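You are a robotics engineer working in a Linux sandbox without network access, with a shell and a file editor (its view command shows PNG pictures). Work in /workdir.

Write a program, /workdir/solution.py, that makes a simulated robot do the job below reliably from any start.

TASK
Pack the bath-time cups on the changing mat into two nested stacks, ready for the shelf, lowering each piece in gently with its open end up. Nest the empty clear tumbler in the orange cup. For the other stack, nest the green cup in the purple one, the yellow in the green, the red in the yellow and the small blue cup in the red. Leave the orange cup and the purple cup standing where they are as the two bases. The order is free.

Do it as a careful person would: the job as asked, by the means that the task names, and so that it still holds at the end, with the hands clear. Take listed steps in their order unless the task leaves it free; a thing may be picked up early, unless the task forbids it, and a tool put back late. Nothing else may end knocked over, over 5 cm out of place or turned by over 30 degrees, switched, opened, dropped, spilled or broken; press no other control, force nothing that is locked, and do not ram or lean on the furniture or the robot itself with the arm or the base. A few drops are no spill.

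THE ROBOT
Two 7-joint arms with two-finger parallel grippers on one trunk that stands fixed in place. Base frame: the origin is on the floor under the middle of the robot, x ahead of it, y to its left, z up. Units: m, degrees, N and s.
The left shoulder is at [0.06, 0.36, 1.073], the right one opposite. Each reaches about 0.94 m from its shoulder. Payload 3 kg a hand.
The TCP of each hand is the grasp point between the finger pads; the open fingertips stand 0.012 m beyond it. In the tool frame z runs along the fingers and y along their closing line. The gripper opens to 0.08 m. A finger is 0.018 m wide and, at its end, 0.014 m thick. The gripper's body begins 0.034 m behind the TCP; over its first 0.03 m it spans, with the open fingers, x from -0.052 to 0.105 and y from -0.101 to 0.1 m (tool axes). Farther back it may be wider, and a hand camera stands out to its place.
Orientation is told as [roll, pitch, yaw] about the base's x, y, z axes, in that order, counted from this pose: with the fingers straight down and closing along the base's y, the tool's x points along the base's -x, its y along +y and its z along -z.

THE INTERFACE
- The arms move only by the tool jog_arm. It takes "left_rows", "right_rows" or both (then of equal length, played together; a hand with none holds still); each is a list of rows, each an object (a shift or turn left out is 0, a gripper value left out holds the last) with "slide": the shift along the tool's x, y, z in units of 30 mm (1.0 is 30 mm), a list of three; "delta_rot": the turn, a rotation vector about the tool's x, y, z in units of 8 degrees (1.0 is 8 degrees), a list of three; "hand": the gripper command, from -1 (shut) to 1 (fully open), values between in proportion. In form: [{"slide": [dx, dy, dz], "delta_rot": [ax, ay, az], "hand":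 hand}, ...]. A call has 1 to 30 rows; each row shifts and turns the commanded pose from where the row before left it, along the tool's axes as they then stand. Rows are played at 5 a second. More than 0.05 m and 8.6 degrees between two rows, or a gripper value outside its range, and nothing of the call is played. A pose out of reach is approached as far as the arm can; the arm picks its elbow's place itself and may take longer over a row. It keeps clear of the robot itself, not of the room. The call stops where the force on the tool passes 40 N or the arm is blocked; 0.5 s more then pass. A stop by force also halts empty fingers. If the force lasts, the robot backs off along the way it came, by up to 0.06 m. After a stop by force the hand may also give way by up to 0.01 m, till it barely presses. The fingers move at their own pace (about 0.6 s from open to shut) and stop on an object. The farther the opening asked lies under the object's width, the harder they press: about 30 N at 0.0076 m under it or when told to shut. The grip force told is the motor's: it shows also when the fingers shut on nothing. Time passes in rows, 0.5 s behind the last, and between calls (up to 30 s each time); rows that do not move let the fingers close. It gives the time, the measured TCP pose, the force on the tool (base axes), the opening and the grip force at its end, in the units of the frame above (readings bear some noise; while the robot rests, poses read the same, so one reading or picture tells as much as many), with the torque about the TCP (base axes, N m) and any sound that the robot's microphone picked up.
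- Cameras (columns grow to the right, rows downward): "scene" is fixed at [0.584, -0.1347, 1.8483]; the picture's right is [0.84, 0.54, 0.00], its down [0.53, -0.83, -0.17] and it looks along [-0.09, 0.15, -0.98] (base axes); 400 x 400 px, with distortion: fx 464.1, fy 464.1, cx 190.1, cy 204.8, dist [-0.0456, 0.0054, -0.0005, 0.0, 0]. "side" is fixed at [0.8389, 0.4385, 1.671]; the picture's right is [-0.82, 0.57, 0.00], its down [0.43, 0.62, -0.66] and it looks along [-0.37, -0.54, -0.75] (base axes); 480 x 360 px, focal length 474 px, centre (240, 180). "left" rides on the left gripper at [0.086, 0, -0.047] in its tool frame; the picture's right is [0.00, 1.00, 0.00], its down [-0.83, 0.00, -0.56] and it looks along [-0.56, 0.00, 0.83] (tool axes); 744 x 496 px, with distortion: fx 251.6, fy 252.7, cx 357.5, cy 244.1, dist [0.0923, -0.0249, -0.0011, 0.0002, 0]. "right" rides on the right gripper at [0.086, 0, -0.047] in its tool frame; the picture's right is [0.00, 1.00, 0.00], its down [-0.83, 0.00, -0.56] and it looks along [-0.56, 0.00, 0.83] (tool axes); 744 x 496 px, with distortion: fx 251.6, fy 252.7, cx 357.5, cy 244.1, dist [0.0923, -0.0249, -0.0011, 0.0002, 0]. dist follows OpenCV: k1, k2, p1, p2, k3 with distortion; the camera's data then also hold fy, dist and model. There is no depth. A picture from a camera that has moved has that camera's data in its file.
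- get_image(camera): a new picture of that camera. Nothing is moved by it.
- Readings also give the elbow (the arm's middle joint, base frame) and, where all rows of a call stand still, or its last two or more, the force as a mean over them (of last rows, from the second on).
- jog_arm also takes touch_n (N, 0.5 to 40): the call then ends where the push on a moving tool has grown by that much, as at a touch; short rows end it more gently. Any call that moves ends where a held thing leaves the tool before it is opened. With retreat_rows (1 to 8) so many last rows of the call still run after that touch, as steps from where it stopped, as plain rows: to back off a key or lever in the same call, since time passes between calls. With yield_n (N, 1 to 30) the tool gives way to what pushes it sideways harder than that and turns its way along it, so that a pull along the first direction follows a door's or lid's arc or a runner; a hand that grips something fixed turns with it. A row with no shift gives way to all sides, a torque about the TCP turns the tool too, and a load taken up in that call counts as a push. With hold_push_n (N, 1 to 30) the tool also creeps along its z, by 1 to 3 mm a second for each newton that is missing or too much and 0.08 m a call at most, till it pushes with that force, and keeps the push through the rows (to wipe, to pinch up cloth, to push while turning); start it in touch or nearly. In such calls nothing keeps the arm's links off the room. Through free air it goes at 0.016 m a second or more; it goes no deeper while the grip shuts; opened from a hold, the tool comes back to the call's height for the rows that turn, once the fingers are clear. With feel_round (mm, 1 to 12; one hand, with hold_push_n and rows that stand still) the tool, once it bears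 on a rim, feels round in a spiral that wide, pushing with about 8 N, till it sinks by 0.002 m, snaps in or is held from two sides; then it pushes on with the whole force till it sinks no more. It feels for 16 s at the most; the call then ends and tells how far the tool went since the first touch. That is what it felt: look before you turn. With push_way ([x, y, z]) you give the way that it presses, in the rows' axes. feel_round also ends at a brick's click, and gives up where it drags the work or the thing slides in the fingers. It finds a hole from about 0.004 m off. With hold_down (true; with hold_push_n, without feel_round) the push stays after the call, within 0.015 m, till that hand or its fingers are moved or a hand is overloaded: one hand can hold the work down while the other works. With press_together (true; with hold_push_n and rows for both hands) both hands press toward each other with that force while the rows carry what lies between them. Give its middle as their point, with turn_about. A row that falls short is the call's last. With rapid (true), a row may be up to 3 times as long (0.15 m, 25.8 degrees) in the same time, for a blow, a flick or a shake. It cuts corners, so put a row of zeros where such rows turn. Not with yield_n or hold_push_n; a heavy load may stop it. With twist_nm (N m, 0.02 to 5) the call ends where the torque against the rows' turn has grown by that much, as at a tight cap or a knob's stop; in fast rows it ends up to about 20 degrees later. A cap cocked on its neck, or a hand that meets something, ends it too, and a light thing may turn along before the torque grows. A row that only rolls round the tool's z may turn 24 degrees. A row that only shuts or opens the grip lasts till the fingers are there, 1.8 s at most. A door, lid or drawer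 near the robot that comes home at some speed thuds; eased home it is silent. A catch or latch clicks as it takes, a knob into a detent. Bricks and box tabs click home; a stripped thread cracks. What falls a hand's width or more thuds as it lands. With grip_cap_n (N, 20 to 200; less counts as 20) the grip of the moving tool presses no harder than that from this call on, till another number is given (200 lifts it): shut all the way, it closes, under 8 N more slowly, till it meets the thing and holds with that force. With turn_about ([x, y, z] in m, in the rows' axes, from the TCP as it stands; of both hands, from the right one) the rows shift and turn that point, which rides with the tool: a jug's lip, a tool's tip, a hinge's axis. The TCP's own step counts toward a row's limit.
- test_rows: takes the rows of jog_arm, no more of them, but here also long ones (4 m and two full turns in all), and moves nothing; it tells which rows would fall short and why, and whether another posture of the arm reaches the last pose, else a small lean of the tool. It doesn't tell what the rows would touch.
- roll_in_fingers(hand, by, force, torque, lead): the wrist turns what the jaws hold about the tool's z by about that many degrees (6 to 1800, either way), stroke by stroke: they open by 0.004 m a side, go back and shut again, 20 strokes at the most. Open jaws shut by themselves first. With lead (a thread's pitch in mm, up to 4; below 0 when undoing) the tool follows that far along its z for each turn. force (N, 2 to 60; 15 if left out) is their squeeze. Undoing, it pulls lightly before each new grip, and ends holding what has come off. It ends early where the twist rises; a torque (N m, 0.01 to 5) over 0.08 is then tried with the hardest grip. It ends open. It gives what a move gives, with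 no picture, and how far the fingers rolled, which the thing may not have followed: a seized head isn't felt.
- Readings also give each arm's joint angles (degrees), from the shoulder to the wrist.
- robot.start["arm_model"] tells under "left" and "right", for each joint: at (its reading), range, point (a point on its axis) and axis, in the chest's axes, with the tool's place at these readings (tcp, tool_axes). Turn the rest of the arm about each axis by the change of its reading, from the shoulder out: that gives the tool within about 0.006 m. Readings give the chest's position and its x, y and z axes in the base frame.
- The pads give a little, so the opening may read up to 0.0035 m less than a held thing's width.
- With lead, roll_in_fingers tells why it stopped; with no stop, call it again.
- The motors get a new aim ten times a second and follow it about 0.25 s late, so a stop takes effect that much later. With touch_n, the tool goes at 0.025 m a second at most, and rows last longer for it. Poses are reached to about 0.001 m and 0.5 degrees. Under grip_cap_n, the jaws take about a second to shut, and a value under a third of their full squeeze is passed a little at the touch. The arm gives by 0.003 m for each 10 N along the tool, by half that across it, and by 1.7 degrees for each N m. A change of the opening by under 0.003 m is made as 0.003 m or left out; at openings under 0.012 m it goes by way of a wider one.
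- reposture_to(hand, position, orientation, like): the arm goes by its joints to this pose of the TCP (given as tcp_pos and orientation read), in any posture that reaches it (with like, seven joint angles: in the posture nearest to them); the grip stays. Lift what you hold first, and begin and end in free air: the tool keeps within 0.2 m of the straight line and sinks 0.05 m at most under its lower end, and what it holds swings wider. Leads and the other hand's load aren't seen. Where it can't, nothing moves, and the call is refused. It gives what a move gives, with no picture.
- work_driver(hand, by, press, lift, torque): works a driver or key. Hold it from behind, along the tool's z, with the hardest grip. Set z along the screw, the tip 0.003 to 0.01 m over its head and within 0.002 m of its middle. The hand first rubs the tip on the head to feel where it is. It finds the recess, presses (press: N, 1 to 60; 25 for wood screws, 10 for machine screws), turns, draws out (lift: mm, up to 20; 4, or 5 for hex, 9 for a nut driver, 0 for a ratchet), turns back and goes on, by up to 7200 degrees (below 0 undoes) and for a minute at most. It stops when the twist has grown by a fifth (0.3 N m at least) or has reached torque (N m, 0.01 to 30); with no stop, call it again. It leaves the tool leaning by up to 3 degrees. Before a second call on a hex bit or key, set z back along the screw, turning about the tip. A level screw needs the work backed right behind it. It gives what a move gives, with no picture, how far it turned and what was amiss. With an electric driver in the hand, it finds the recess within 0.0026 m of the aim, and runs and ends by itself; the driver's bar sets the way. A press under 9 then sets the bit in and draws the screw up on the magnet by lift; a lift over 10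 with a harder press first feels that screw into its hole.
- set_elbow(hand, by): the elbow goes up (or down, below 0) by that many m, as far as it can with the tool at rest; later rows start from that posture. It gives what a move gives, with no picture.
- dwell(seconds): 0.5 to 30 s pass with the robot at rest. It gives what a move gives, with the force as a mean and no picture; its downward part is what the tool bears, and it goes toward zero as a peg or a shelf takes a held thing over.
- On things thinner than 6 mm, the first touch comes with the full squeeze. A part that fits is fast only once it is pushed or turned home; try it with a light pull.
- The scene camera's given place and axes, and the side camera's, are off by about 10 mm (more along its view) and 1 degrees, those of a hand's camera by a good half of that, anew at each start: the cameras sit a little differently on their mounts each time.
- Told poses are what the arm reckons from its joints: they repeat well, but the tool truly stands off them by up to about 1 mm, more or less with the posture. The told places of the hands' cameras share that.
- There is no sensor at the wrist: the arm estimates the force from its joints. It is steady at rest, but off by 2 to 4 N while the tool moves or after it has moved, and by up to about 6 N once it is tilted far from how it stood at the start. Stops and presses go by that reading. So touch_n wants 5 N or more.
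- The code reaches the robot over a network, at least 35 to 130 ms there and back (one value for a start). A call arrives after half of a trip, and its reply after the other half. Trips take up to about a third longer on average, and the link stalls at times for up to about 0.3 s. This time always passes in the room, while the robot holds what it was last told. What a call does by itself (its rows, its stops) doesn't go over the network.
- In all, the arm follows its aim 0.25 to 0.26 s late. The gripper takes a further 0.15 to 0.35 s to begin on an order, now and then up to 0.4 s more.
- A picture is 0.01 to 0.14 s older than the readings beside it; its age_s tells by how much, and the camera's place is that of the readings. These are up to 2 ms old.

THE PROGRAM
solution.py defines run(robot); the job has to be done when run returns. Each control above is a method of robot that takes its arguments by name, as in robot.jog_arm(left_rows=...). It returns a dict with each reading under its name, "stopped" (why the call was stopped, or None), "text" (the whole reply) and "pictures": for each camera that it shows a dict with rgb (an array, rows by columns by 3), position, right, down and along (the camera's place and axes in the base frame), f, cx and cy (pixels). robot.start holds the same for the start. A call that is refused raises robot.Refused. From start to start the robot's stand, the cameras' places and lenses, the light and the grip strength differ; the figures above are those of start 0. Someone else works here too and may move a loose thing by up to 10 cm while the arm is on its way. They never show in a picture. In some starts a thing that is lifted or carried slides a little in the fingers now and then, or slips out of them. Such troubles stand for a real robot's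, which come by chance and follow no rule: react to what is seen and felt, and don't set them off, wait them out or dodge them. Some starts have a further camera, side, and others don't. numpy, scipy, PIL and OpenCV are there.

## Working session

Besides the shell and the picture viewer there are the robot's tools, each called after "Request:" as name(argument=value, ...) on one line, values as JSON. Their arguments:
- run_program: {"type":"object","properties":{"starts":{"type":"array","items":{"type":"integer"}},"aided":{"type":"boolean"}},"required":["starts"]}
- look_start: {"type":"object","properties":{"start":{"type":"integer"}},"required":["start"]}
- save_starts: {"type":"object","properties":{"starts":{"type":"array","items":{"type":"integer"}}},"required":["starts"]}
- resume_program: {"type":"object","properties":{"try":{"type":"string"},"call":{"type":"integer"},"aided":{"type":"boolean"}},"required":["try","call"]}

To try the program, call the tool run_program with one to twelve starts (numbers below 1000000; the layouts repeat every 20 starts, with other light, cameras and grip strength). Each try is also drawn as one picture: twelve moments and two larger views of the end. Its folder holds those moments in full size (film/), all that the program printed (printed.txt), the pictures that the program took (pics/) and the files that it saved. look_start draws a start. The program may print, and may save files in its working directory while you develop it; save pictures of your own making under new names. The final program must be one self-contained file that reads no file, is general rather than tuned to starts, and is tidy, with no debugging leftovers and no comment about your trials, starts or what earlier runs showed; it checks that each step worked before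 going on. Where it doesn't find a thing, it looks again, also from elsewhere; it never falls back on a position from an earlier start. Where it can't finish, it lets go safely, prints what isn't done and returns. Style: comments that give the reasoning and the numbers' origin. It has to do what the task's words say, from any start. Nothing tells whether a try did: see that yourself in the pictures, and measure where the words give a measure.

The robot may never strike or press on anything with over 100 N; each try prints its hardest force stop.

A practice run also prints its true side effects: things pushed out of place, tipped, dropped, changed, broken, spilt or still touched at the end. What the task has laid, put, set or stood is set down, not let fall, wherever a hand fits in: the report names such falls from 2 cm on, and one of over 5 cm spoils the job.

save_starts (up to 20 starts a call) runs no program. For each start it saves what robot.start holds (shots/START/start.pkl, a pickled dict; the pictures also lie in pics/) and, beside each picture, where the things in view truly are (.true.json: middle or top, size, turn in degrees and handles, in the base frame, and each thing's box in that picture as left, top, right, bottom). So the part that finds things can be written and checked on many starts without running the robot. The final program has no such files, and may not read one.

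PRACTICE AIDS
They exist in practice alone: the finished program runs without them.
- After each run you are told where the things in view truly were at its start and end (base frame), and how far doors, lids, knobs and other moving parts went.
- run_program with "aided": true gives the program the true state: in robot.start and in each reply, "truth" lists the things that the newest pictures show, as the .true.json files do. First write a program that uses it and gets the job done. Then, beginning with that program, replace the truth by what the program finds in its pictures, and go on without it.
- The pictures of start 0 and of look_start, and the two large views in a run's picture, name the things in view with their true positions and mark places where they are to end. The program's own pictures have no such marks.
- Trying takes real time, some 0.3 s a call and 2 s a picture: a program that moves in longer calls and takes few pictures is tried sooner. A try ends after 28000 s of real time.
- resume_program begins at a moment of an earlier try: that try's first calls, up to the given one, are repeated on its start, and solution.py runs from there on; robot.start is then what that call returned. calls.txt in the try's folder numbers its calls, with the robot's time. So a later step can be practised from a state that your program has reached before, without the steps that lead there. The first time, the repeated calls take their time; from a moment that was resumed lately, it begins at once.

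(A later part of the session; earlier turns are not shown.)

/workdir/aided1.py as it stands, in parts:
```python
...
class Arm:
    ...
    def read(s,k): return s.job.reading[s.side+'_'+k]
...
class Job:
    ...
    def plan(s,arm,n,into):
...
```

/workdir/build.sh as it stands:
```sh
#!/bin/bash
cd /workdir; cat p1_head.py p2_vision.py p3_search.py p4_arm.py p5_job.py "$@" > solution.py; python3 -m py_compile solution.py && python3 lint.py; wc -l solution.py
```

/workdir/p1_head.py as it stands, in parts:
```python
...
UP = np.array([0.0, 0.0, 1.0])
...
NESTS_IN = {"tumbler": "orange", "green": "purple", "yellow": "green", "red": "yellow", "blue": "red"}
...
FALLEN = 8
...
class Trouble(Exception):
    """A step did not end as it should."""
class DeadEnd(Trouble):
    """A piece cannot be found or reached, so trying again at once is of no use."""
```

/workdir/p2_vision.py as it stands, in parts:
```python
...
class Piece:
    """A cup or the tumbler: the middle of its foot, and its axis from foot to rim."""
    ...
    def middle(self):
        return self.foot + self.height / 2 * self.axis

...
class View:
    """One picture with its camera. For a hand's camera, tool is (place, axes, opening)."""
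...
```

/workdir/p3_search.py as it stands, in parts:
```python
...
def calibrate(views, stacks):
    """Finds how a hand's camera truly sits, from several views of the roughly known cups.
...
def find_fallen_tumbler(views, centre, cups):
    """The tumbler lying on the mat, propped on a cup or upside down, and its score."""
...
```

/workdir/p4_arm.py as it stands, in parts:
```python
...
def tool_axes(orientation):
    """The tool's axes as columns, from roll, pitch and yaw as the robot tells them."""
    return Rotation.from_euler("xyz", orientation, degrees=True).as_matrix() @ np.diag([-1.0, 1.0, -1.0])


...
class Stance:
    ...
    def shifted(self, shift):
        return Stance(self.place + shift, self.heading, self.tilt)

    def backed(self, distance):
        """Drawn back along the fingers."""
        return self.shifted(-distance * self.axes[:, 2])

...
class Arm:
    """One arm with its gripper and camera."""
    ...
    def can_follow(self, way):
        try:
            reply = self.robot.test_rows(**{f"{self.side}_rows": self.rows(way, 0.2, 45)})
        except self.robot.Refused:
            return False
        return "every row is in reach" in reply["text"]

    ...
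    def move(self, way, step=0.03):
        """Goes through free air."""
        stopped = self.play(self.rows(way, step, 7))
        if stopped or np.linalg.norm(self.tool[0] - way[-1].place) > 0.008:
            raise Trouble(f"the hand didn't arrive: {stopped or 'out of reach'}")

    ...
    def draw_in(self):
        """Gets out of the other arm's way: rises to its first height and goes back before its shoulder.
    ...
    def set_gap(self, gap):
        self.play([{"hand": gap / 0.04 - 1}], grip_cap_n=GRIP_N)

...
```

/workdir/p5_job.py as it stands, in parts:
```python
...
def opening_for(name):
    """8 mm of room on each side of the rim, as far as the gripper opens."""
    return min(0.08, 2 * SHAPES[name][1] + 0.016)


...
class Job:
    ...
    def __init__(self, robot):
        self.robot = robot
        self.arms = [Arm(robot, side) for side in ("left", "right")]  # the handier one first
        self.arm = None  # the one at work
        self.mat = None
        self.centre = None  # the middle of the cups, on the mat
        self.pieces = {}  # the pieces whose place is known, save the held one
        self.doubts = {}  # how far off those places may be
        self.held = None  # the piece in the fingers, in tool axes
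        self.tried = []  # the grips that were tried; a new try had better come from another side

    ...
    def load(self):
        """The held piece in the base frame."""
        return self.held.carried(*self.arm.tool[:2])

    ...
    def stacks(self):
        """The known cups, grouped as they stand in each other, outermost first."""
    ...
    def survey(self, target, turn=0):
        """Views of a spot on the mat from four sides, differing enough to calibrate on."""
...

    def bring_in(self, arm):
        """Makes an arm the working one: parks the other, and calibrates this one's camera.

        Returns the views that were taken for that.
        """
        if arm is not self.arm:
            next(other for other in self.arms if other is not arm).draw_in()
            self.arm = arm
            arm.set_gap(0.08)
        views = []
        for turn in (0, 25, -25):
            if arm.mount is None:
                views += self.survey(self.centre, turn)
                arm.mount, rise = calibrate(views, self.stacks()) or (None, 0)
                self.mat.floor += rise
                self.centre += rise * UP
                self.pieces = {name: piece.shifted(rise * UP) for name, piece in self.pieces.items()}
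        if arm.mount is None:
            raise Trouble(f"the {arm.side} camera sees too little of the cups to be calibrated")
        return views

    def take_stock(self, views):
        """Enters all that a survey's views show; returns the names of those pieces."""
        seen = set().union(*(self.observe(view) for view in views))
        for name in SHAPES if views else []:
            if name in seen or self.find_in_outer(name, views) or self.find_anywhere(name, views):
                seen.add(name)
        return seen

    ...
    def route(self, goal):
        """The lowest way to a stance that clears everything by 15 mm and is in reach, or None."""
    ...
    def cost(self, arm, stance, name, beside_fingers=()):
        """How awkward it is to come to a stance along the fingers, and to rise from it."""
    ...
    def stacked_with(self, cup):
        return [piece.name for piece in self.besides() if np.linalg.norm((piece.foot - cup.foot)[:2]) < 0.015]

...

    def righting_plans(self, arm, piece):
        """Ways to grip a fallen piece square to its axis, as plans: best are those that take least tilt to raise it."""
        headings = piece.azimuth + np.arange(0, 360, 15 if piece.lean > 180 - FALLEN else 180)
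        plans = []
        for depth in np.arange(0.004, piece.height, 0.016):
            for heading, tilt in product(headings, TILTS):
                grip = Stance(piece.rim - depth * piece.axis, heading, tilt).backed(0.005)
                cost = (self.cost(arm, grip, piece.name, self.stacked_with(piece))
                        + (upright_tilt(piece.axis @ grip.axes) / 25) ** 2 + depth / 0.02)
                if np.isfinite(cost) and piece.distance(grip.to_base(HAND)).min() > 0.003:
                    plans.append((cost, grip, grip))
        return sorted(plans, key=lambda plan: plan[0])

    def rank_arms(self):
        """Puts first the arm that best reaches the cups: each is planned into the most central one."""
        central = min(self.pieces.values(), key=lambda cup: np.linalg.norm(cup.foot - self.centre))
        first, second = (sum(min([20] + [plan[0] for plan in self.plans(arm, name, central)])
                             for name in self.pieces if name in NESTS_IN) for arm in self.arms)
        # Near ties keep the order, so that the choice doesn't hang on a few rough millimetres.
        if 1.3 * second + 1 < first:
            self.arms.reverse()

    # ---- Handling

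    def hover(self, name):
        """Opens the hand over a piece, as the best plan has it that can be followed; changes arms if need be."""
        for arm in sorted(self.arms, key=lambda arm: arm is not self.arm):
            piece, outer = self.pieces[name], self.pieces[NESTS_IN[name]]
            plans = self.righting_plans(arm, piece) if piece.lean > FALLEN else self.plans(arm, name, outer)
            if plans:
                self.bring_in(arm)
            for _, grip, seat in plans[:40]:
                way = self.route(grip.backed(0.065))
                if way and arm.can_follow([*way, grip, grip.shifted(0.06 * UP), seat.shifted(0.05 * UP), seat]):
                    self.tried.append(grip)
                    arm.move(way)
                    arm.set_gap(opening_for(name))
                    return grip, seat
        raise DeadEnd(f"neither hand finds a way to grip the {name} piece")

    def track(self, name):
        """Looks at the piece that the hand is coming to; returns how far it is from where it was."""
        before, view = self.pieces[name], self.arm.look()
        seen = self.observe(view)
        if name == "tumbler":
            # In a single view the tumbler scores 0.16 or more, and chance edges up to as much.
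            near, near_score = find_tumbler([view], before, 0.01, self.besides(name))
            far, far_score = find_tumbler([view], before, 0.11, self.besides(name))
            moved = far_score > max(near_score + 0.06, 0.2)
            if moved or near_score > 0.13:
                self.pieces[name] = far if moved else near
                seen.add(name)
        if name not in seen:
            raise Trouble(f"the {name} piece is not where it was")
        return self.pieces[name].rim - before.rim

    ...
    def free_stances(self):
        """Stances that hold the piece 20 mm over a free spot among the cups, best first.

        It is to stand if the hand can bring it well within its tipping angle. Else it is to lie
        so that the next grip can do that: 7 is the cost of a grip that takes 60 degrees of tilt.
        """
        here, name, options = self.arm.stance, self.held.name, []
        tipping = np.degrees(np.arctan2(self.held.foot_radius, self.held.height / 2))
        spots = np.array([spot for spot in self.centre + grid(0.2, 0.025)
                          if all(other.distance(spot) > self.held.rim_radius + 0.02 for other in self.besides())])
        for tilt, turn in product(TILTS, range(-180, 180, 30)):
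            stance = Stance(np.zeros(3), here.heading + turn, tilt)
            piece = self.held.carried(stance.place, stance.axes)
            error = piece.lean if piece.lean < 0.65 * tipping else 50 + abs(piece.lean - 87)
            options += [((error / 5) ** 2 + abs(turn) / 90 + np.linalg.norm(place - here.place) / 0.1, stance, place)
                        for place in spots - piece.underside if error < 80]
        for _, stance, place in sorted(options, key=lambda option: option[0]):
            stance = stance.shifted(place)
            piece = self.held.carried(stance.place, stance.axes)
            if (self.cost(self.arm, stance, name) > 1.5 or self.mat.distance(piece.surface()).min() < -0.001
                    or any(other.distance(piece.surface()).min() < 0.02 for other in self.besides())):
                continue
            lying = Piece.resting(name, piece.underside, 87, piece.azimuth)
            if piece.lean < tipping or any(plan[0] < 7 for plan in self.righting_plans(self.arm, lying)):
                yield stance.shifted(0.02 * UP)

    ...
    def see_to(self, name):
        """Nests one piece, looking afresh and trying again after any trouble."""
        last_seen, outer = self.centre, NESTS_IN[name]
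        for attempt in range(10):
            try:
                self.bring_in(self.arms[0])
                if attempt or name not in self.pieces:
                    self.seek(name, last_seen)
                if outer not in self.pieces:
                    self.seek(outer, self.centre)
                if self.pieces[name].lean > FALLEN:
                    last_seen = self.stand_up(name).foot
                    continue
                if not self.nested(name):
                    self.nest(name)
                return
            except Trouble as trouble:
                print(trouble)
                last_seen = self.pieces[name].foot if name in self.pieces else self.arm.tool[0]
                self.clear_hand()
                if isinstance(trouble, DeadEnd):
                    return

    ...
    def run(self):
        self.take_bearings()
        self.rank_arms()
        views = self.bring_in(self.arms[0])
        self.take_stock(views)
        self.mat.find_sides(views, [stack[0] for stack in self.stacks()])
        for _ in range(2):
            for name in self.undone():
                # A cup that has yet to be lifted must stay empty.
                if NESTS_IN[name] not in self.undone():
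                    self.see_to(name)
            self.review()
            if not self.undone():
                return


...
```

```bash
cd /workdir && cat p3_search.py
```

```text
def patches(view, name):
    """Direction and distance (from its apparent size) of each patch of a cup's colour."""
    region = cv2.morphologyEx((view.labels == CUPS.index(name)).astype(np.uint8), cv2.MORPH_OPEN, np.ones((3, 3)))
    contours = cv2.findContours(region, cv2.RETR_EXTERNAL, cv2.CHAIN_APPROX_NONE)[0]
    for contour in sorted(contours, key=cv2.contourArea, reverse=True)[:5]:
        if cv2.contourArea(contour) > 80:
            rays = view.rays(contour[:, 0])
            direction = unit(rays.mean(0))
            yield direction, SHAPES[name][1] / np.linalg.norm(np.cross(rays, direction), axis=1).mean()


def locate_cups(views):
    """The largest group of cups that stand near each other at one height, roughly placed.

    Bottles, labels and wood share the cups' colours, but not their outlines and company.
    """
    seen = []
    for view in views:
        for name in CUPS:
            for direction, distance in patches(view, name):
                guess = Piece(name, view.position + direction * distance - UP * SHAPES[name][2] / 2)
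                (cup,), share, _ = fit_cups([view], [guess])
                if share > 0.7 and np.linalg.norm(cup.middle - view.position) < 1.5:
                    seen.append(cup)
    groups = [[cup for cup in seen if np.linalg.norm((cup.foot - seed.foot) * [1, 1, 7]) < 0.35] for seed in seen]
    return max(groups, key=lambda group: len({cup.name for cup in group}) + 0.1 * len(group), default=[])


def sight(view, stack, others, freedom):
    """Finds an upright cup or stack in a view: where it was, or else at a patch of its top's colour.

    Returns its cups, or None where the view doesn't show them well enough.
    """
    # The dark clefts between nested cups hide a part of their outlines.
    needed = 0.65 if len(stack) == 1 else 0.5
    cups, share, count = fit_cups([view], stack, others, freedom)
    top, finds = stack[-1], [(count, cups)] if share > needed and count >= 20 else []
    # A fair match may be one of the side walls alone, with the cup shifted along the line of sight.
    if finds and share > needed + 0.15:
        return cups
    for direction, distance in patches(view, top.name):
        along = (top.middle[2] - view.position[2]) / min(direction[2], -1e-3)
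        if 0.5 < along / distance < 1.6:
            shift = view.position + along * direction - top.middle
            cups, share, count = fit_cups([view], [cup.shifted(shift) for cup in stack], others, freedom)
            if share > needed + 0.1 and count >= 25 and np.linalg.norm(shift) < 0.4:
                finds.append((count, cups))
    return max(finds, key=lambda find: find[0])[1] if finds else None


def pad_borders(view, reach):
    """Pairs the tips and backs of the black finger pads with their borders in the picture."""
    place, axes, gap = view.tool
    # On the pads' front faces (tool x = 9 mm); the figures are measured from the hand's pictures.
    tips = [[0.009, gap / 2 + y, 0.0102, 0, 0, 1] for y in np.linspace(0.002, 0.0065, 6)]
    backs = [[0.009, gap / 2 + 0.0096, z, 0, 1, 0] for z in np.linspace(-0.002, 0.009, 6)]
    marks = np.array(tips + backs).reshape(-1, 2, 3)
    marks = np.vstack([marks, marks * [1, -1, 1]]) @ axes.T
    points, outward = place + marks[:, 0], marks[:, 1]
    pixels = view.project(points)
    normals = unit(view.project(points + 1e-4 * np.cross(outward, axes[:, 0])) - pixels)[:, ::-1] * [1, -1]
    normals *= np.sign(((view.project(points + 1e-4 * outward) - pixels) * normals).sum(1))[:, None]
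    borders, found = find_borders(view, (view.image.max(2) < 0.36).astype(np.float32), pixels, normals, reach)
    return points[found], borders[found], normals[found]


def calibrate(views, stacks):
    """Finds how a hand's camera truly sits, from several views of the roughly known cups.

    Returns the mount and how much higher the cups stand than thought, such that all views
    agree on each cup's place; or None where too few cups show.
    """
    sightings = []
    for view in views:
        for index, stack in enumerate(stacks):
            others = [cup for other in stacks if other is not stack for cup in other]
            cups = sight(view, stack, others, 3) or []
            for known, cup in zip(stack, cups):
                points, borders, normals, _ = match_cup(view, cup, others + [c for c in cups if c is not cup], 3)
                shift = cup.foot - known.foot
                sightings.append((view, index, shift, points - shift, borders, normals))
    if len(sightings) < 8 or len({view for view, *_ in sightings}) < 3:
        return None
    shifts = [[shift[:2] for _, seen, shift, *_ in sightings if seen == index] for index in range(len(stacks))]
    state = np.r_[np.zeros(6), np.median([shift[2] for _, _, shift, *_ in sightings]),
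                  np.ravel([np.median(some, axis=0) if some else (0, 0) for some in shifts])]

    def residuals(state, pads):
        for view in views:
            view.set_mount(state[:6])
        # Neighbouring points err alike, so the mount's tolerance (5 mm, 0.6 degrees) counts thrice.
        return np.concatenate([misfit(view, points + np.r_[state[7:].reshape(-1, 2)[index], state[6]], borders, normals)
                               for view, index, _, points, borders, normals in sightings]
                              + [misfit(view, *match) for view, match in pads]
                              + [state[:3] / 0.005, state[3:6] / 0.01] * 3)

    # The cups alone bring the camera near enough for the pads to be found; those then tie it to the fingers.
    for reach, spread in ((0, 5), (0, 1), (14, 1), (5, 0.7)):
        pads = [(view, pad_borders(view, reach)) for view in views if reach]
        state = least_squares(residuals, state, args=(pads,), loss="cauchy", f_scale=spread,
                              x_scale=0.001, max_nfev=15).x
        remaining = np.median(np.abs(residuals(state, pads)))
    return (state[:6], state[6]) if remaining < 1.5 else None


def grid(radius, step):
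    """Level shifts that fill a circle."""
    line = np.arange(-int(radius / step), int(radius / step) + 1) * step
    shifts = np.stack(np.meshgrid(line, line, [0.0]), -1).reshape(-1, 3)
    return shifts[np.linalg.norm(shifts, axis=1) <= radius]


def find_cup(views, name, centre, others):
    """A cup in any pose over the mat, from the views of a survey; None if they don't show it."""
    spots = centre + grid(0.35, 0.008) + np.arange(0.02, 0.11, 0.01)[:, None, None] * UP
    votes = 0
    for view in views:
        # Taking off the wider mean favours patches of a cup's size over the wood around the mat.
        region = (view.labels == CUPS.index(name)).astype(np.float32)
        blobs = cv2.GaussianBlur(region, (0, 0), 12) - cv2.GaussianBlur(region, (0, 0), 30)
        votes = votes + view.sample(blobs, view.project(spots))
    for _ in range(3):
        spot = spots.reshape(-1, 3)[votes.argmax()]
        votes[np.linalg.norm((spots - spot) * LEVEL, axis=2) < 0.06] = -1
        poses = [(0, 0), (180, 0)] + [(lean, azimuth) for lean in (45, 85) for azimuth in range(0, 360, 45)]
        guesses = [Piece.resting(name, spot, *pose) for pose in poses]
        fits = [fit_cups(views, [guess.shifted(spot - guess.middle)], others, 5) for guess in guesses]
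        (cup,), share, count = max(fits, key=lambda fit: fit[1] * fit[2])
        if share > 0.65 and count >= 50:
            return cup
    return None


def tumbler_scorer(views, cups, blur):
    """A function that tells how well edges run along the tumbler's lines (up to 1), for each shift of it."""
    fields = []
    for view in views:
        # The cups' own rims and walls are rubbed out, lest they pass for the tumbler's.
        field = view.edges.copy()
        for cup in cups:
            _, pixels, _, shows = outline(view, cup, count=160)
            for pixel in pixels[0, shows[0] | (np.arange(shows.size) < 160)].astype(int).tolist():
                cv2.circle(field, pixel, 5, 0, -1)
        # Taking off the wider mean leaves thin lines, and drops the mat's broad shading.
        fields.append(cv2.GaussianBlur(field, (0, 0), blur) - cv2.GaussianBlur(field, (0, 0), 9))

    def scores(tumbler, shifts):
        total = shown = whole = 0
        for view, field in zip(views, fields):
            _, pixels, normals, shows = outline(view, tumbler, shifts, 24 if len(shifts) > 1000 else 48)
            along = view.sample(field, pixels)
            nx, ny = normals[..., 0], normals[..., 1]
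            # Points of a foreshortened line crowd together and count for less.
            weight = np.minimum(np.linalg.norm(np.gradient(pixels, axis=1), axis=2), 6)
            agreement = along[..., 0] * (nx * nx - ny * ny) + along[..., 1] * 2 * nx * ny
            total = total + (agreement * shows * weight).sum(1)
            shown, whole = shown + (shows * weight).sum(1), whole + weight.sum(1)
        # Counting most of the outline at least keeps a short arc on a chance edge from scoring high.
        return total / np.maximum(shown, 0.6 * whole)

    return scores


def find_tumbler(views, guess, radius, cups):
    """The place within radius of a guess where the tumbler's lines show best, and its score."""
    coarse, fine = tumbler_scorer(views, cups, 2.5), tumbler_scorer(views, cups, 1.5)
    shifts = grid(radius, 0.004 if radius > 0.03 else 0.002)
    scores = np.concatenate([coarse(guess, part) for part in np.array_split(shifts, len(shifts) // 2500 + 1)])
    for cup in cups if guess.lean < FALLEN else []:
        # It stands in a cup that is wide enough, or else clear of it.
        apart = np.linalg.norm((guess.foot + shifts - cup.foot)[:, :2], axis=1)
        scores[(apart < cup.rim_radius + 0.02) & (apart > 2 * (cup.foot_radius - guess.foot_radius))] = -1
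    finds = []
    for _ in range(4):
        near = shifts[scores.argmax()] + grid(0.005, 0.0005)
        scores[np.linalg.norm(shifts - near.mean(0), axis=1) < 0.012] = -1
        near_scores = fine(guess, near)
        finds.append((Piece(guess.name, guess.foot + near[near_scores.argmax()], guess.axis), near_scores.max()))
    return max(finds, key=lambda find: find[1])


def find_fallen_tumbler(views, centre, cups):
    """The tumbler lying on the mat, propped on a cup or upside down, and its score."""
    coarse, fine = tumbler_scorer(views, cups, 3.5), tumbler_scorer(views, cups, 1.5)
    shifts, starts = grid(0.3, 0.008), []
    for lean, azimuth in [(180, 0)] + [(lean, azimuth) for lean in (60, 87, 110) for azimuth in range(0, 360, 15)]:
        scores = coarse(Piece.resting("tumbler", centre, lean, azimuth), shifts)
        starts.append((scores.max(), [*shifts[scores.argmax(), :2], lean, azimuth]))

    def posed(state):
        return Piece.resting("tumbler", centre + np.r_[state[:2], 0], *state[2:])

    finds = []
    for _, state in sorted(starts)[-8:]:
        for scorer, size in ((coarse, 2), (fine, 1)):
            simplex = state + size * np.vstack([np.zeros(4), np.diag([0.002, 0.002, 5, 4])])
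            result = minimize(lambda state: -scorer(posed(state), np.zeros((1, 3)))[0], state, method="Nelder-Mead",
                              options={"initial_simplex": simplex, "maxfev": 100})
            state = result.x
        finds.append((posed(state), -result.fun))
    return max(finds, key=lambda find: find[1])


def find_held_tumbler(view, guess, cups):
    """The tumbler in the fingers: it can only slide or swing square to their closing line."""
    place, axes, _ = view.tool
    scorer = tumbler_scorer([view], cups, 2)
    shifts = grid(0.015, 0.001) @ axes.T[[0, 2, 1]]
    # Its weight may swing it as far as plumb.
    widest, finds = 14 + guess.lean, []
    for swing in np.linspace(-widest, widest, 2 * int(widest / 2) + 1):
        turn = np.radians(swing) * axes[:, 1]
        swung = Piece(guess.name, place + turned(guess.foot - place, turn), turned(guess.axis, turn))
        # Its faint lines leave some doubt, so a slide has to show: 10 mm cost 0.03, the widest swing 0.07.
        scores = scorer(swung, shifts) - 3 * np.linalg.norm(shifts, axis=1) - 0.07 * abs(swing) / widest
        finds.append((swung.shifted(shifts[scores.argmax()]), scores.max()))
    return max(finds, key=lambda find: find[1])[0]


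class Mat:
    """The changing mat: a level floor between two raised sides."""

    # Distance from its middle line, and the rise there (measured from its end's silhouette).
    # Beyond its edges stand bottles and taps, which count as a wall.
    PROFILE = ([0.0, 0.15, 0.222, 0.28, 0.3], [0.0, 0.0, 0.076, 0.076, 0.2])

    def __init__(self, floor):
        self.floor = floor
        self.middle = np.zeros(3)
        self.across = np.zeros(3)

    def find_sides(self, views, cups):
        """Finds the two long edges, 0.5 m apart, where the white mat ends against darker things."""
        feet = np.array([cup.foot for cup in cups])
        centre = np.r_[feet[:, :2].mean(0), self.floor]
        offsets = np.arange(-0.15, 0.151, 0.005)
        # The blue channel tells the mat best from wood and tiles.
        blues = [np.log(view.image[..., 2] + 0.05) for view in views]
        best = -np.inf
        for angle in np.radians(np.arange(0, 180, 2)):
            across = np.array([np.cos(angle), np.sin(angle), 0])
            line = centre + 0.065 * UP + np.arange(-0.3, 0.301, 0.02)[:, None] * np.cross(UP, across)
            # The cups stand on the level part.
            score = -1e3 * (np.abs(((feet - centre) @ across)[:, None] - offsets).max(0) > 0.16)
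            for side in (-1, 1):
                for view, blue in zip(views, blues):
                    inner, outer = (view.project(line + (offsets + side * half)[:, None, None] * across)
                                    for half in (0.238, 0.262))
                    shown = view.sample(view.clear, inner) * view.sample(view.clear, outer)
                    score += (shown * np.tanh(3 * (view.sample(blue, inner) - view.sample(blue, outer)))).sum(1)
            if score.max() > best:
                best, self.across = score.max(), across
                self.middle = centre + offsets[score.argmax()] * across

    def distance(self, points):
        """Height of points over the mat, taken square to its 45 degree slopes."""
        rise = np.interp(np.abs((points - self.middle) @ self.across), *self.PROFILE)
        return (points[..., 2] - self.floor - rise) * np.where(rise > 0, 0.7, 1)
```

```bash
cd /workdir && ls runs | tail -20; tail -60 runs/023_start151/log.txt; cat devlog.py; cat devaskew.py
```

```text
019_start114
019_start117
019_start118
019_start119
020_start107
020_start114
021_start107
021_start114
021_start120
021_start121
021_start124
021_start131
021_start134
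021_start137
022_start124
022_start131
022_start34
023_start140
023_start141
023_start151
         jog 444.0 13 <S [0.6684, -0.0072, 1.1144] h-22 t-10> gap 0.08 0.0 E [0.2911, -0.265, 1.2839] F [-1.8, 0.9, -0.3]  
         look 76
         jog 446.8 10 <S [0.632, -0.0552, 1.1138] h28 t10> gap 0.08 0.0 E [0.1922, -0.3119, 1.3681] F [0.0, 0.2, 1.0]  
         look 77
         jog 449.9 12 <S [0.6808, -0.0458, 1.1167] h88 t-15> gap 0.08 0.1 E [0.2891, -0.262, 1.2849] F [-2.5, 0.4, -0.5]  
         look 78
         jog 452.6 10 <S [0.6012, -0.0686, 1.1459] h38 t-25> gap 0.08 0.1 E [0.276, -0.263, 1.298] F [-1.3, 0.8, 0.2]  
         look 79
         -> [view view view view] (0.2s)
       calibrate 
         -> [[-0.0053, 0.0032, 0.0053, -0.0117, -0.0016, -0.01] -0.0003] (1.1s)
       jog 456.3 9 <S [0.7622, -0.0151, 1.0796] h64 t15> gap 0.08 0.0 E [0.315, -0.287, 1.2631] F [0.4, -0.9, 0.0]  
       jog 457.5 1 <S [0.7627, -0.0158, 1.0793] h64 t15> gap 0.0705 0.0 E [0.316, -0.2879, 1.2631] F [-0.4, -0.8, 0.0]  
       -> [<S [0.7697, 0.0004, 1.0167] h64 t15> <S [0.7697, 0.0004, 1.0167] h64 t15>] (1.4s)
     track [ red]
       look 80
       -> [0.0009, -0.0007, 0.0] (0.1s)
     feel_to [ <S [0.7667, -0.0085, 1.0508] h64 t15> 0.0050]
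       jog 459.4 6 <S [0.7664, -0.0077, 1.0511] h64 t15> gap 0.0705 0.1 E [0.3221, -0.284, 1.2531] F [0.0, -0.1, 0.8]  
       -> 0.0009 (0.0s)
     track [ red]
       look 81
       -> [0.0, 0.0002, 0.0] (0.1s)
     feel_to [ <S [0.7707, -0.0001, 1.0167] h64 t15> 0.0040]
       jog 461.9 9 <S [0.7706, -0.0009, 1.0174] h64 t15> gap 0.0705 0.2 E [0.332, -0.282, 1.235] F [0.8, -0.7, 0.3]  
       -> 0.0010 (0.0s)
     track [ red]
       look 82
       -> [-0.0001, -0.0, 0.0] (0.1s)
     take [ red]
       jog 463.9 1 <S [0.7706, -0.0009, 1.0172] h64 t15> gap 0.0525 17.8 E [0.332, -0.282, 1.235] F [0.9, -0.7, 0.4]  
       hold [ <red [0.7625, -0.0167, 0.9814] lean 33 az 64 mid [0.767, -0.007, 0.998]>]
       jog 465.1 3 <S [0.7703, -0.0012, 1.0422] h64 t15> gap 0.0525 17.9 E [0.3281, -0.2809, 1.2421] F [-1.2, 0.9, -0.7]  
       look_at_load []
            TRUE red MIDDLE [0.767, -0.007, 1.024] tilt 34
         look 83
         hold [ <red [0.7622, -0.017, 1.0063] lean 33 az 61 mid [0.768, -0.007, 1.023]>]
         -> [view [orange green yellow blue]] (0.1s)
     set_aside []
       jog 469.0 9 <S [0.7523, -0.0195, 1.0546] h64 t21> gap 0.0525 17.9 E [0.3059, -0.3131, 1.2831] F [-0.3, -0.1, -0.1] stopped in row 4 (right hand): the arm was blocked; the commanded pose is now the measured one ['the right forearm leant on something, up to 77 N', 'stops so far: 1']
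       !! Trouble("the hand didn't arrive: stopped in row 4 (right hand): the arm was blocked; the commanded pose is now the measured one")
     !! Trouble("the hand didn't arrive: stopped in row 4 (right hand): the arm was blocked; the commanded pose is now the measured one")
   clear_hand []
     set_aside []
       jog 472.2 8 <S [0.7515, -0.0184, 1.0542] h65 t21> gap 0.0525 18.0 E [0.3059, -0.3131, 1.2831] F [-0.1, -0.5, -0.6] stopped in row 3 (right hand): the arm was blocked (forearm on something outside); the commanded pose is now the measured one ['the right forearm leant on something, up to 24 N', 'stops so far: 2']
       !! Trouble("the hand didn't arrive: stopped in row 3 (right hand): the arm was blocked (forearm on something outside); the commanded pose is now the measured one")
     put_down []
       feel_to [ <S [0.7515, -0.0184, 0.9766] h65 t21> 0.0030]
         jog 475.5 26 <S [0.7505, -0.0156, 1.0283] h65 t22> gap 0.0521 19.1 E [0.3099, -0.3131, 1.2781] F [0.0, -0.3, 1.0] stopped in row 13 (right hand): the force on the tool changed by as much as was asked; the commanded pose now lies on the row's line, as far along as the tool got ['the right forearm leant on something, up to 27 N', 'stops so far: 2']
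         -> 0.0518 (0.0s)
       let_go []
         jog 476.6 1 <S [0.7505, -0.0173, 1.0274] h65 t21> gap 0.0701 0.1 E [0.3099, -0.3122, 1.2781] F [0.1, 0.0, -0.5]  ['the right forearm leant on something, up to 23 N', 'stops so far: 2']
         jog 477.5 5 <S [0.7491, -0.0163, 1.0279] h65 t21> gap 0.0701 0.1 E [0.3091, -0.3131, 1.2789] F [0.2, -0.8, -1.7] stopped in row 2 (right hand): the arm was blocked (forearm on something outside); the commanded pose is now the measured one ['the right forearm leant on something, up to 22 N', 'stops so far: 3']
         !! Trouble("the hand didn't arrive: stopped in row 2 (right hand): the arm was blocked (forearm on something outside); the commanded pose is now the measured one")
       !! Trouble("the hand didn't arrive: stopped in row 2 (right hand): the arm was blocked (forearm on something outside); the commanded pose is now the measured one")
     !! Trouble("the hand didn't arrive: stopped in row 2 (right hand): the arm was blocked (forearm on something outside); the commanded pose is now the measured one")
   !! Trouble("the hand didn't arrive: stopped in row 2 (right hand): the arm was blocked (forearm on something outside); the commanded pose is now the measured one")
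 clear_hand []
   jog 478.5 6 <S [0.7492, -0.0169, 1.0421] h65 t21> gap 0.0701 0.0 E [0.3058, -0.313, 1.282] F [-0.8, 1.0, 0.0] stopped in row 3 (right hand): the arm was blocked (forearm on something outside); the commanded pose is now the measured one ['the right forearm leant on something, up to 25 N', 'stops so far: 4']
   jog 479.7 1 <S [0.749, -0.0168, 1.041] h65 t21> gap 0.08 0.1 E [0.3071, -0.3119, 1.2821] F [-0.8, 0.9, 0.1]  ['the right forearm leant on something, up to 4 N', 'stops so far: 4']


# ---- DEV ONLY
import functools, pickle, time
_F = open('log.txt', 'w'); _DATA = []; _DEPTH = [0]
def _log(*a): print('  ' * _DEPTH[0], *a, file=_F, flush=True)
def _fmt(x):
    if isinstance(x, Piece): return f'<{x.name} {np.round(x.foot, 4).tolist()} lean {x.lean:.0f}' + (f' az {np.degrees(np.arctan2(x.axis[1], x.axis[0])):.0f} mid {np.round(x.middle, 3).tolist()}>' if x.lean > 8 else '>')
    if isinstance(x, Stance): return f'<S {np.round(x.place, 4).tolist()} h{x.heading:.0f} t{x.tilt:.0f}>'
    if isinstance(x, View): return 'view'
    if isinstance(x, (Arm, Job)): return ''
    if isinstance(x, np.ndarray): return str(np.round(x, 4).tolist())
    if isinstance(x, (list, tuple, set)): return '[' + ' '.join(_fmt(y) for y in list(x)[:7]) + ']'
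    if isinstance(x, float): return f'{x:.4f}'
    return str(x)
def _wrap(f, args=True):
    @functools.wraps(f)
    def g(*a, **k):
        _log(f.__name__, _fmt(a) if args else ''); _DEPTH[0] += 1; t = time.process_time()
        try: r = f(*a, **k)
        except Exception as e:
            _log('!!', repr(e)); _DEPTH[0] -= 1; raise
        if r is not None: _log('->', _fmt(r), f'({time.process_time() - t:.1f}s)')
        _DEPTH[0] -= 1
        return r
    return g
for _n in 'take_bearings survey seek find_in_outer hover track take look_at_load lower_in let_go set_aside clear_hand see_to handiest_arm stand_up put_down find_anywhere review'.split():
    if hasattr(Job, _n): setattr(Job, _n, _wrap(getattr(Job, _n)))
Job.hold = _wrap(Job.hold); Arm.feel_to = _wrap(Arm.feel_to)
for _n in 'calibrate find_tumbler find_held_tumbler find_fallen_tumbler find_cup'.split():
    if _n in globals(): globals()[_n] = _wrap(globals()[_n], False)
_play = Arm.play
def _p(self, rows, **k):
    r = _play(self, rows, **k); d = self.reading; s = self.side
    _log('jog', d['t'], len(rows), _fmt(self.stance), 'gap', self.gap, d[s + '_grip_force'], 'E', d[s + '_elbow'], 'F', d[s + '_force'], r or '', [l for l in d['text'].split('\n') if not l.startswith(('left_', 'right_', 't:', 'chest', 'left joints', 'right joints', 'stopped'))] or '')
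    return r
Arm.play = _p
_can = Arm.can_follow
def _c(self, way):
    r = _can(self, way)
    if not r: _log('cannot', _fmt(way))
    return r
Arm.can_follow = _c
_W = {'orange': .083, 'purple': .076, 'green': .069, 'yellow': .062, 'red': .055, 'blue': .048, 'tumbler': .064}
_TRUE = {}
Arm.held_log = None
_lal = Job.look_at_load
def _l(self):
    l = self.load; self.arm.held_log = (l.name, l.foot, l.axis, [(p.name, p.foot, p.axis) for p in self.besides()])
    try: return _lal(self)
    finally: self.arm.held_log = None
Job.look_at_load = _l
def _look(self):
    r = self.robot.get_image(camera=self.side); p = r['pictures'][self.side]
    for t in r.get('truth', []):
        if t['name'] in ('stacking cup', 'toothbrush glass'):
            n = 'tumbler' if t['name'][0] == 't' else min(CUPS, key=lambda n: abs(_W[n] - max(t['size'])))
            c = np.array(t['centre'])
            if n not in _TRUE or np.linalg.norm(c - _TRUE[n]) > 0.0015: _log('   TRUE', n, 'foot' if t['tilt'] < 8 else 'MIDDLE', (c - UP * SHAPES[n][2] / 2 * (t['tilt'] < 8)).round(4).tolist(), 'tilt', t['tilt'])
            _TRUE[n] = c
    _DATA.append(dict(tag=str(len(_DATA)), side=self.side, pic=p, truth=r.get('truth'), mount=self.mount, held=self.held_log, reading={k: v for k, v in self.reading.items() if k not in ('pictures', 'truth', 'arm_model')}))
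    _log('look', len(_DATA) - 1)
    return View(p, np.zeros(6) if self.mount is None else self.mount, self.tool)
Arm.look = _look
_run = run
def run(robot):
    try: _run(robot)
    finally: pickle.dump(_DATA, open('data.pkl', 'wb'))

# ---- DEV ONLY: let pieces go off-centre over their outer cup
_DROP = {}
_carry = Job.carry_to
def _carry_askew(self, goal):
    rng = _DROP.setdefault('rng', np.random.default_rng(int(self.robot.start['pictures']['left']['f'] * 1000)))
    which = self.held.name
    if _DROP.get(which): return _carry(self, goal)
    _DROP[which] = True
    a = rng.uniform(0, 7); r = rng.uniform(0.016, 0.026) if which == 'tumbler' else rng.uniform(0.008, 0.018)
    _carry(self, goal.shifted(r * np.array([np.cos(a), np.sin(a), 0])))
    self.arm.move([self.arm.stance.shifted(-0.014 * UP)], 0.005)
    self.arm.set_gap(0.08); self.arm.move([self.arm.stance.backed(0.04)], 0.01)
    print('DROPPED', which)
    self.feel_load()
Job.carry_to = _carry_askew
```

```bash
cd /workdir && ls runs/023_start151 runs/023_start151/film; grep -l "leant" runs/*/log.txt; grep -c "calibrate" runs/*/log.txt | grep -v ":1$" | head -30
```

```text
runs/023_start151:
calls.txt
data.pkl
film
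film.png
log.txt
pics
printed.txt
solution.py

runs/023_start151/film:
00_0s.png
01_23s.png
02_43s.png
03_67s.png
04_102s.png
05_165s.png
06_196s.png
07_233s.png
08_276s.png
09_345s.png
10_407s.png
11_480s.png
runs/004_start11/log.txt
runs/016_start71/log.txt
runs/023_start151/log.txt
runs/004_start0/log.txt:0
runs/004_start1/log.txt:0
runs/004_start11/log.txt:0
runs/005_start11/log.txt:0
runs/006_start1/log.txt:0
runs/006_start14/log.txt:0
runs/006_start17/log.txt:0
runs/006_start2/log.txt:0
runs/006_start3/log.txt:0
runs/006_start4/log.txt:0
runs/006_start5/log.txt:0
runs/006_start7/log.txt:0
runs/007_start11/log.txt:0
runs/015_start61/log.txt:2
runs/016_start60/log.txt:2
runs/016_start61/log.txt:2
runs/016_start71/log.txt:2
runs/017_start63/log.txt:2
runs/017_start64/log.txt:2
runs/023_start151/log.txt:2
```

View /workdir/runs/023_start151/film/11_480s.png

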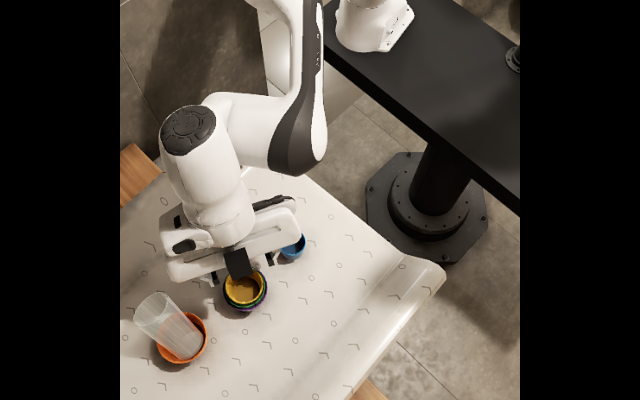

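```bash
cd /workdir && grep "leant" runs/004_start11/log.txt runs/016_start71/log.txt | cut -c1-400; for r in 015_start61 016_start60 016_start61 016_start71 017_start63 017_start64; do echo == $r; cat runs/$r/printed.txt | head -20; done
```

```text
runs/004_start11/log.txt:  jog 28.0 [0.8006, -0.0372, 1.0898] [0.1, 50.2, -159.9] gap 0.0609 17.8 F [1.3, 1.0, -2.5] q [4.4, 32.3, 19.7, 90.9, -45.7, 10.7, -142.1] stopped in row 11 (right hand): the arm was blocked; the commanded pose is now the measured one ['the right forearm leant on something, up to 29 N', 'stops so far: 1']
runs/004_start11/log.txt:  jog 30.6 [0.801, -0.036, 1.1172] [0.5, 50.4, -159.7] gap 0.08 0.0 F [1.9, 1.6, -0.8] q [2.9, 30.9, 22.4, 90.0, -43.5, 13.4, -144.8] stopped in row 2 (right hand): the arm was blocked; the commanded pose is now the measured one ['the right forearm leant on something, up to 25 N', 'stops so far: 2']
runs/016_start71/log.txt:     jog 185.4 7 <S [0.772, -0.0882, 1.031] h61 t12> gap 0.0799 0.0 E [0.3119, -0.308, 1.2742] F [-1.4, -0.3, -0.2] stopped in row 6 (right hand): the arm was blocked; the commanded pose is now the measured one ['the right forearm leant on something, up to 18 N', 'stops so far: 1']
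runs/016_start71/log.txt:     jog 187.0 5 <S [0.7712, -0.0887, 1.1294] h61 t12> gap 0.0799 0.0 E [0.3069, -0.3023, 1.2792] F [0.4, -1.7, -2.1]  ['the right forearm leant on something, up to 17 N', 'stops so far: 1']
runs/016_start71/log.txt:     jog 230.7 9 <S [0.7738, -0.1294, 1.0312] h50 t10> gap 0.0799 0.0 E [0.3018, -0.3088, 1.286] F [-0.7, -0.5, 0.2]  ['the right forearm leant on something, up to 9 N', 'stops so far: 1']
runs/016_start71/log.txt:     jog 231.4 1 <S [0.7739, -0.1294, 1.0308] h50 t10> gap 0.0799 0.0 E [0.3018, -0.3088, 1.286] F [-0.7, -0.3, 0.3]  ['the right forearm leant on something, up to 6 N', 'stops so far: 1']
runs/016_start71/log.txt:     jog 233.9 9 <S [0.7786, -0.1243, 0.989] h50 t10> gap 0.0799 0.0 E [0.3121, -0.306, 1.274] F [-0.3, -0.9, 0.7]  ['the right forearm leant on something, up to 12 N', 'stops so far: 1']
== 015_start61
DROPPED tumbler
the tumbler piece is not in the fingers
DROPPED green
the green piece is not in the fingers
the right hand finds no way to the green piece
Traceback (most recent call last):
  File "solution.py", line 1425, in run
    try: _run(robot)
         ~~~~^^^^^^^
  File "solution.py", line 1323, in run
    step()
    ~~~~^^
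  File "solution.py", line 1313, in run
    self.see_to(name)
    ~~~~~~~~~~~^^^^^^
  File "solution.py", line 1378, in g
== 016_start60
DROPPED tumbler
the tumbler piece is not in the fingers
DROPPED green
the green piece is not in the fingers
the left hand finds no way to the green piece
the right hand finds no way to the green piece
the right hand finds no way to the green piece
the left hand finds no way to the green piece
Not done: green in purple, yellow in green, red in yellow, blue in red.
== 016_start61
DROPPED tumbler
the tumbler piece is not in the fingers
the right hand finds no way to the tumbler piece
the left hand finds no way to the tumbler piece
the left hand finds no way to the green piece
the hand didn't arrive: stopped in row 12 (right hand): the held thing left the tool; the commanded pose is now the measured one
the green piece is not in the fingers
DROPPED red
the red piece is not in the fingers
the right hand finds no way to the red piece
the left hand finds no way to the red piece
the left hand finds no way to the tumbler piece
the right hand finds no way to the tumbler piece
the right hand finds no way to the red piece
the left hand finds no way to the red piece
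Not done: tumbler in orange, red in yellow, blue in red.
== 016_start71
DROPPED tumbler
the tumbler piece is not in the fingers
the left hand finds no way to the tumbler piece
the right hand finds no way to the tumbler piece
the hand didn't arrive: stopped in row 6 (right hand): the arm was blocked; the commanded pose is now the measured one
DROPPED red
the red piece is not in the fingers
the right hand finds no way to the red piece
the left hand finds no way to the red piece
the left hand finds no way to the tumbler piece
the right hand finds no way to the tumbler piece
the right hand finds no way to the red piece
the left hand finds no way to the red piece
Not done: tumbler in orange, red in yellow, blue in red.
== 017_start63
DROPPED tumbler
the tumbler piece is not in the fingers
the left hand finds no way to the tumbler piece
the right hand finds no way to the tumbler piece
DROPPED green
the green piece is not in the fingers
the right hand finds no way to the green piece
the left hand finds no way to the green piece
the left hand finds no way to the tumbler piece
the right hand finds no way to the tumbler piece
the right hand finds no way to the green piece
the left hand finds no way to the green piece
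Not done: tumbler in orange, green in purple, yellow in green, red in yellow, blue in red.
== 017_start64
DROPPED tumbler
the tumbler piece is not in the fingers
DROPPED green
the green piece is not in the fingers
DROPPED yellow
the yellow piece is not in the fingers
the right hand finds no way to the yellow piece
the left hand finds no way to the yellow piece
the left hand finds no way to the yellow piece
the right hand finds no way to the yellow piece
Not done: yellow in green, red in yellow, blue in red.
```

```bash
cd /workdir && python3 - <<'EOF'
import re
s = open('p5_job.py').read()

def rep(old, new, count=1):
    global s
    assert s.count(old) == count, (s.count(old), old)
    s = s.replace(old, new)

rep('''        self.arms = [Arm(robot, side) for side in ("left", "right")]  # the handier one first
        self.arm = None  # the one at work
''', '''        self.arms = [Arm(robot, side) for side in ("left", "right")]
        self.arm = None  # the one that does the job
''')

start = s.index('    def bring_in(self, arm):')
end = s.index('    def take_stock(self, views):')
s = s[:start] + '''    def calibrate_camera(self):
        """Calibrates the working hand's camera; returns the views that were taken for that."""
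        views = []
        for turn in (0, 25, -25):
            views += self.survey(self.centre, turn)
            result = calibrate(views, self.stacks())
            if result:
                self.arm.mount, rise = result
                self.mat.floor += rise
                self.centre += rise * UP
                self.pieces = {name: piece.shifted(rise * UP) for name, piece in self.pieces.items()}
                return views
        raise Trouble(f"the {self.arm.side} camera sees too little of the cups to be calibrated")

''' + s[end:]

rep('''    def righting_plans(self, arm, piece):''', '''    def righting_plans(self, piece):''')
rep('''                cost = (self.cost(arm, grip, piece.name, self.stacked_with(piece))''',
    '''                cost = (self.cost(self.arm, grip, piece.name, self.stacked_with(piece))''')
rep('''self.righting_plans(self.arm, lying)''', '''self.righting_plans(lying)''')

start = s.index('    def rank_arms(self):')
end = s.index('    # ---- Handling')
s = s[:start] + '''    def choose_arm(self):
        """Takes the arm that best reaches the cups, and parks the other.

        Only this one works: the other would have to stretch low across the room, which no camera shows well.
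        """
        central = min(self.pieces.values(), key=lambda cup: np.linalg.norm(cup.foot - self.centre))
        left, right = (sum(min([20] + [plan[0] for plan in self.plans(arm, name, central)])
                           for name in self.pieces if name in NESTS_IN) for arm in self.arms)
        # Near ties go to the left, so that the choice doesn't hang on a few rough millimetres.
        idle, self.arm = self.arms if 1.3 * right + 1 < left else self.arms[::-1]
        idle.draw_in()
        self.arm.set_gap(0.08)

''' + s[end:]

start = s.index('    def hover(self, name):')
end = s.index('    def track(self, name):')
s = s[:start] + '''    def hover(self, name):
        """Opens the hand over a piece, as the best plan has it that can be followed."""
        piece, outer = self.pieces[name], self.pieces[NESTS_IN[name]]
        plans = self.righting_plans(piece) if piece.lean > FALLEN else self.plans(self.arm, name, outer)
        for _, grip, seat in plans[:40]:
            way = self.route(grip.backed(0.065))
            if way and self.arm.can_follow([*way, grip, grip.shifted(0.06 * UP), seat.shifted(0.05 * UP), seat]):
                self.tried.append(grip)
                self.arm.move(way)
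                self.arm.set_gap(opening_for(name))
                return grip, seat
        raise DeadEnd(f"the hand finds no way to grip the {name} piece")

''' + s[end:]

rep('''                self.bring_in(self.arms[0])
                if attempt''', '''                if attempt''')
rep('''        self.bring_in(self.arms[0])
        seen = ''', '''        seen = ''')
rep('''        self.rank_arms()
        views = self.bring_in(self.arms[0])
''', '''        self.choose_arm()
        views = self.calibrate_camera()
''')
open('p5_job.py', 'w').write(s)

s = open('p3_search.py').read()
rep('''    """The tumbler lying on the mat, propped on a cup or upside down, and its score."""''',
    '''    """The tumbler leaning in a cup, propped on one, lying on the mat or upside down, and its score."""''')
rep('''    for lean, azimuth in [(180, 0)] + [(lean, azimuth) for lean in (60, 87, 110) for azimuth in range(0, 360, 15)]:
''', '''    for lean, azimuth in [(180, 0), *product((25, 60, 87, 110), range(0, 360, 15))]:
''')
open('p3_search.py', 'w').write(s)
EOF
./build.sh; cat t_handy.py; ls shots | tr '\n' ' '; grep -n "find_fallen\|find_tumbler\|TRUE tumbler\|look \|seek\|survey" runs/023_start140/log.txt | head -50
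```

```text
1353 solution.py
import pickle, sys, time
src = ''.join(open(f).read() for f in 'p1_head.py p2_vision.py p3_search.py p4_arm.py p5_job.py'.split())
exec(src)
class R:
    pass
for s in range(20):
    r = R(); r.start = pickle.load(open(f'shots/{s}/start.pkl','rb'))
    job = Job(r); t=time.process_time(); job.take_bearings(); t1=time.process_time()-t
    central = min(job.pieces.values(), key=lambda cup: np.linalg.norm(cup.foot - job.centre))
    out=[]
    for arm in job.arms:
        out.append([round(min([20]+[p[0] for p in job.plans(arm,n,job.pieces.get('purple',central))]),1) for n in job.pieces if n in NESTS_IN])
    print(s, sorted(job.pieces), central.name, out, [round(np.linalg.norm((job.centre-a.shoulder)[:2]),2) for a in job.arms], round(t1,1), round(time.process_time()-t,1))
0 1 10 11 12 13 14 15 16 17 18 19 2 3 4 5 6 7 8 9 9: survey [ [0.6192, -0.0059, 0.934] 0]
11:      TRUE tumbler foot [0.615, -0.148, 0.9295] tilt 0
18:   look 0
20:   look 1
22:   look 2
24:   look 3
29:   find_tumbler 
33:   find_tumbler 
42:     look 4
43:     find_tumbler 
45:     find_tumbler 
52:     look 5
53:     find_tumbler 
55:     find_tumbler 
62:     look 6
63:     find_tumbler 
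65:     find_tumbler 
73:          TRUE tumbler foot [0.616, -0.148, 0.9545] tilt 0
74:       look 7
90:   seek [ tumbler [0.7387, 0.12, 1.0988]]
91:     survey [ [0.7387, 0.12, 0.9287] 0]
93:          TRUE tumbler MIDDLE [0.749, 0.066, 0.991] tilt 40
95:       look 8
97:       look 9
99:       look 10
101:       look 11
104:       find_tumbler 
108:       find_tumbler 
110:       find_fallen_tumbler 
113:     survey [ [0.5421, -0.0978, 0.9287] 25]
115:       look 12
117:       look 13
119:       look 14
121:       look 15
124:       find_tumbler 
128:       find_tumbler 
130:       find_fallen_tumbler 
133:     survey [ [0.6963, 0.086, 0.9287] -25]
135:       look 16
137:       look 17
139:       look 18
141:       look 19
144:       find_tumbler 
148:       find_tumbler 
150:       find_fallen_tumbler 
163:     look 20
169:     look 21
175:     look 22
183:       look 23
197:   seek [ green [0.6749, -0.0013, 1.0516]]
```

```bash
cd /workdir && sed -n 100,112p runs/023_start140/log.txt | cut -c1-200; cat > t_lean.py <<'EOF'
import pickle, sys, time
src = ''.join(open(f).read() for f in 'p1_head.py p2_vision.py p3_search.py p4_arm.py p5_job.py'.split())
exec(src)
D = pickle.load(open('runs/023_start140/data.pkl','rb'))
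W = {'orange': .083, 'purple': .076, 'green': .069, 'yellow': .062, 'red': .055, 'blue': .048}
mount = [d['mount'] for d in D if d['mount'] is not None][0]
def view(d):
    s = d['side']; r = d['reading']
    return View(d['pic'], mount, (np.array(r[s+'_tcp_pos']), tool_axes(r[s+'_orientation']), r[s+'_finger_gap']))
cups = {}
for d in D[:20]:
    for t in d['truth']:
        if t['name']=='stacking cup':
            n = min(W, key=lambda n: abs(W[n]-max(t['size']))); cups[n] = Piece(n, np.array(t['centre'])-0.02*UP)
centre = np.mean([c.foot for c in cups.values()],axis=0)
for a in (8,12,16):
    vs=[view(d) for d in D[a:a+4]]
    t=time.time(); p,s = find_fallen_tumbler(vs, centre, list(cups.values()))
    print(a, p.middle.round(3), round(p.lean), round(p.azimuth), round(s,3), round(time.time()-t,1))
print(cups['orange'].foot)
EOF
python3 t_lean.py
```

```text
       jog 67.5 10 <S [0.6363, 0.1587, 1.1468] h-10 t-25> gap 0.0788 0.0 E [0.2852, 0.3099, 1.3039] F [0.6, -0.3, 0.5]  
       look 11
       -> [view view view view] (0.2s)
     find_in_outer [ tumbler [view view view view]]
       find_tumbler 
         -> [<tumbler [0.7502, 0.0836, 0.9337] lean 0> 0.0519] (0.4s)
       -> False (0.4s)
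     find_anywhere [ tumbler [view view view view]]
       find_tumbler 
         -> [<tumbler [0.6587, 0.0041, 0.9287] lean 0> 0.1052] (2.0s)
       find_fallen_tumbler 
         -> [<tumbler [0.7309, 0.1028, 0.9511] lean 61 az -57 mid [0.756, 0.064, 0.977]> 0.1385] (27.3s)
       -> False (29.3s)
8 [0.752 0.063 0.986] 39 -69 0.264 27.3
12 [ 0.602 -0.235  0.981] 118 -38 0.171 27.4
16 [0.753 0.062 0.985] 41 -68 0.278 27.1
[0.743 0.083 0.929]
```

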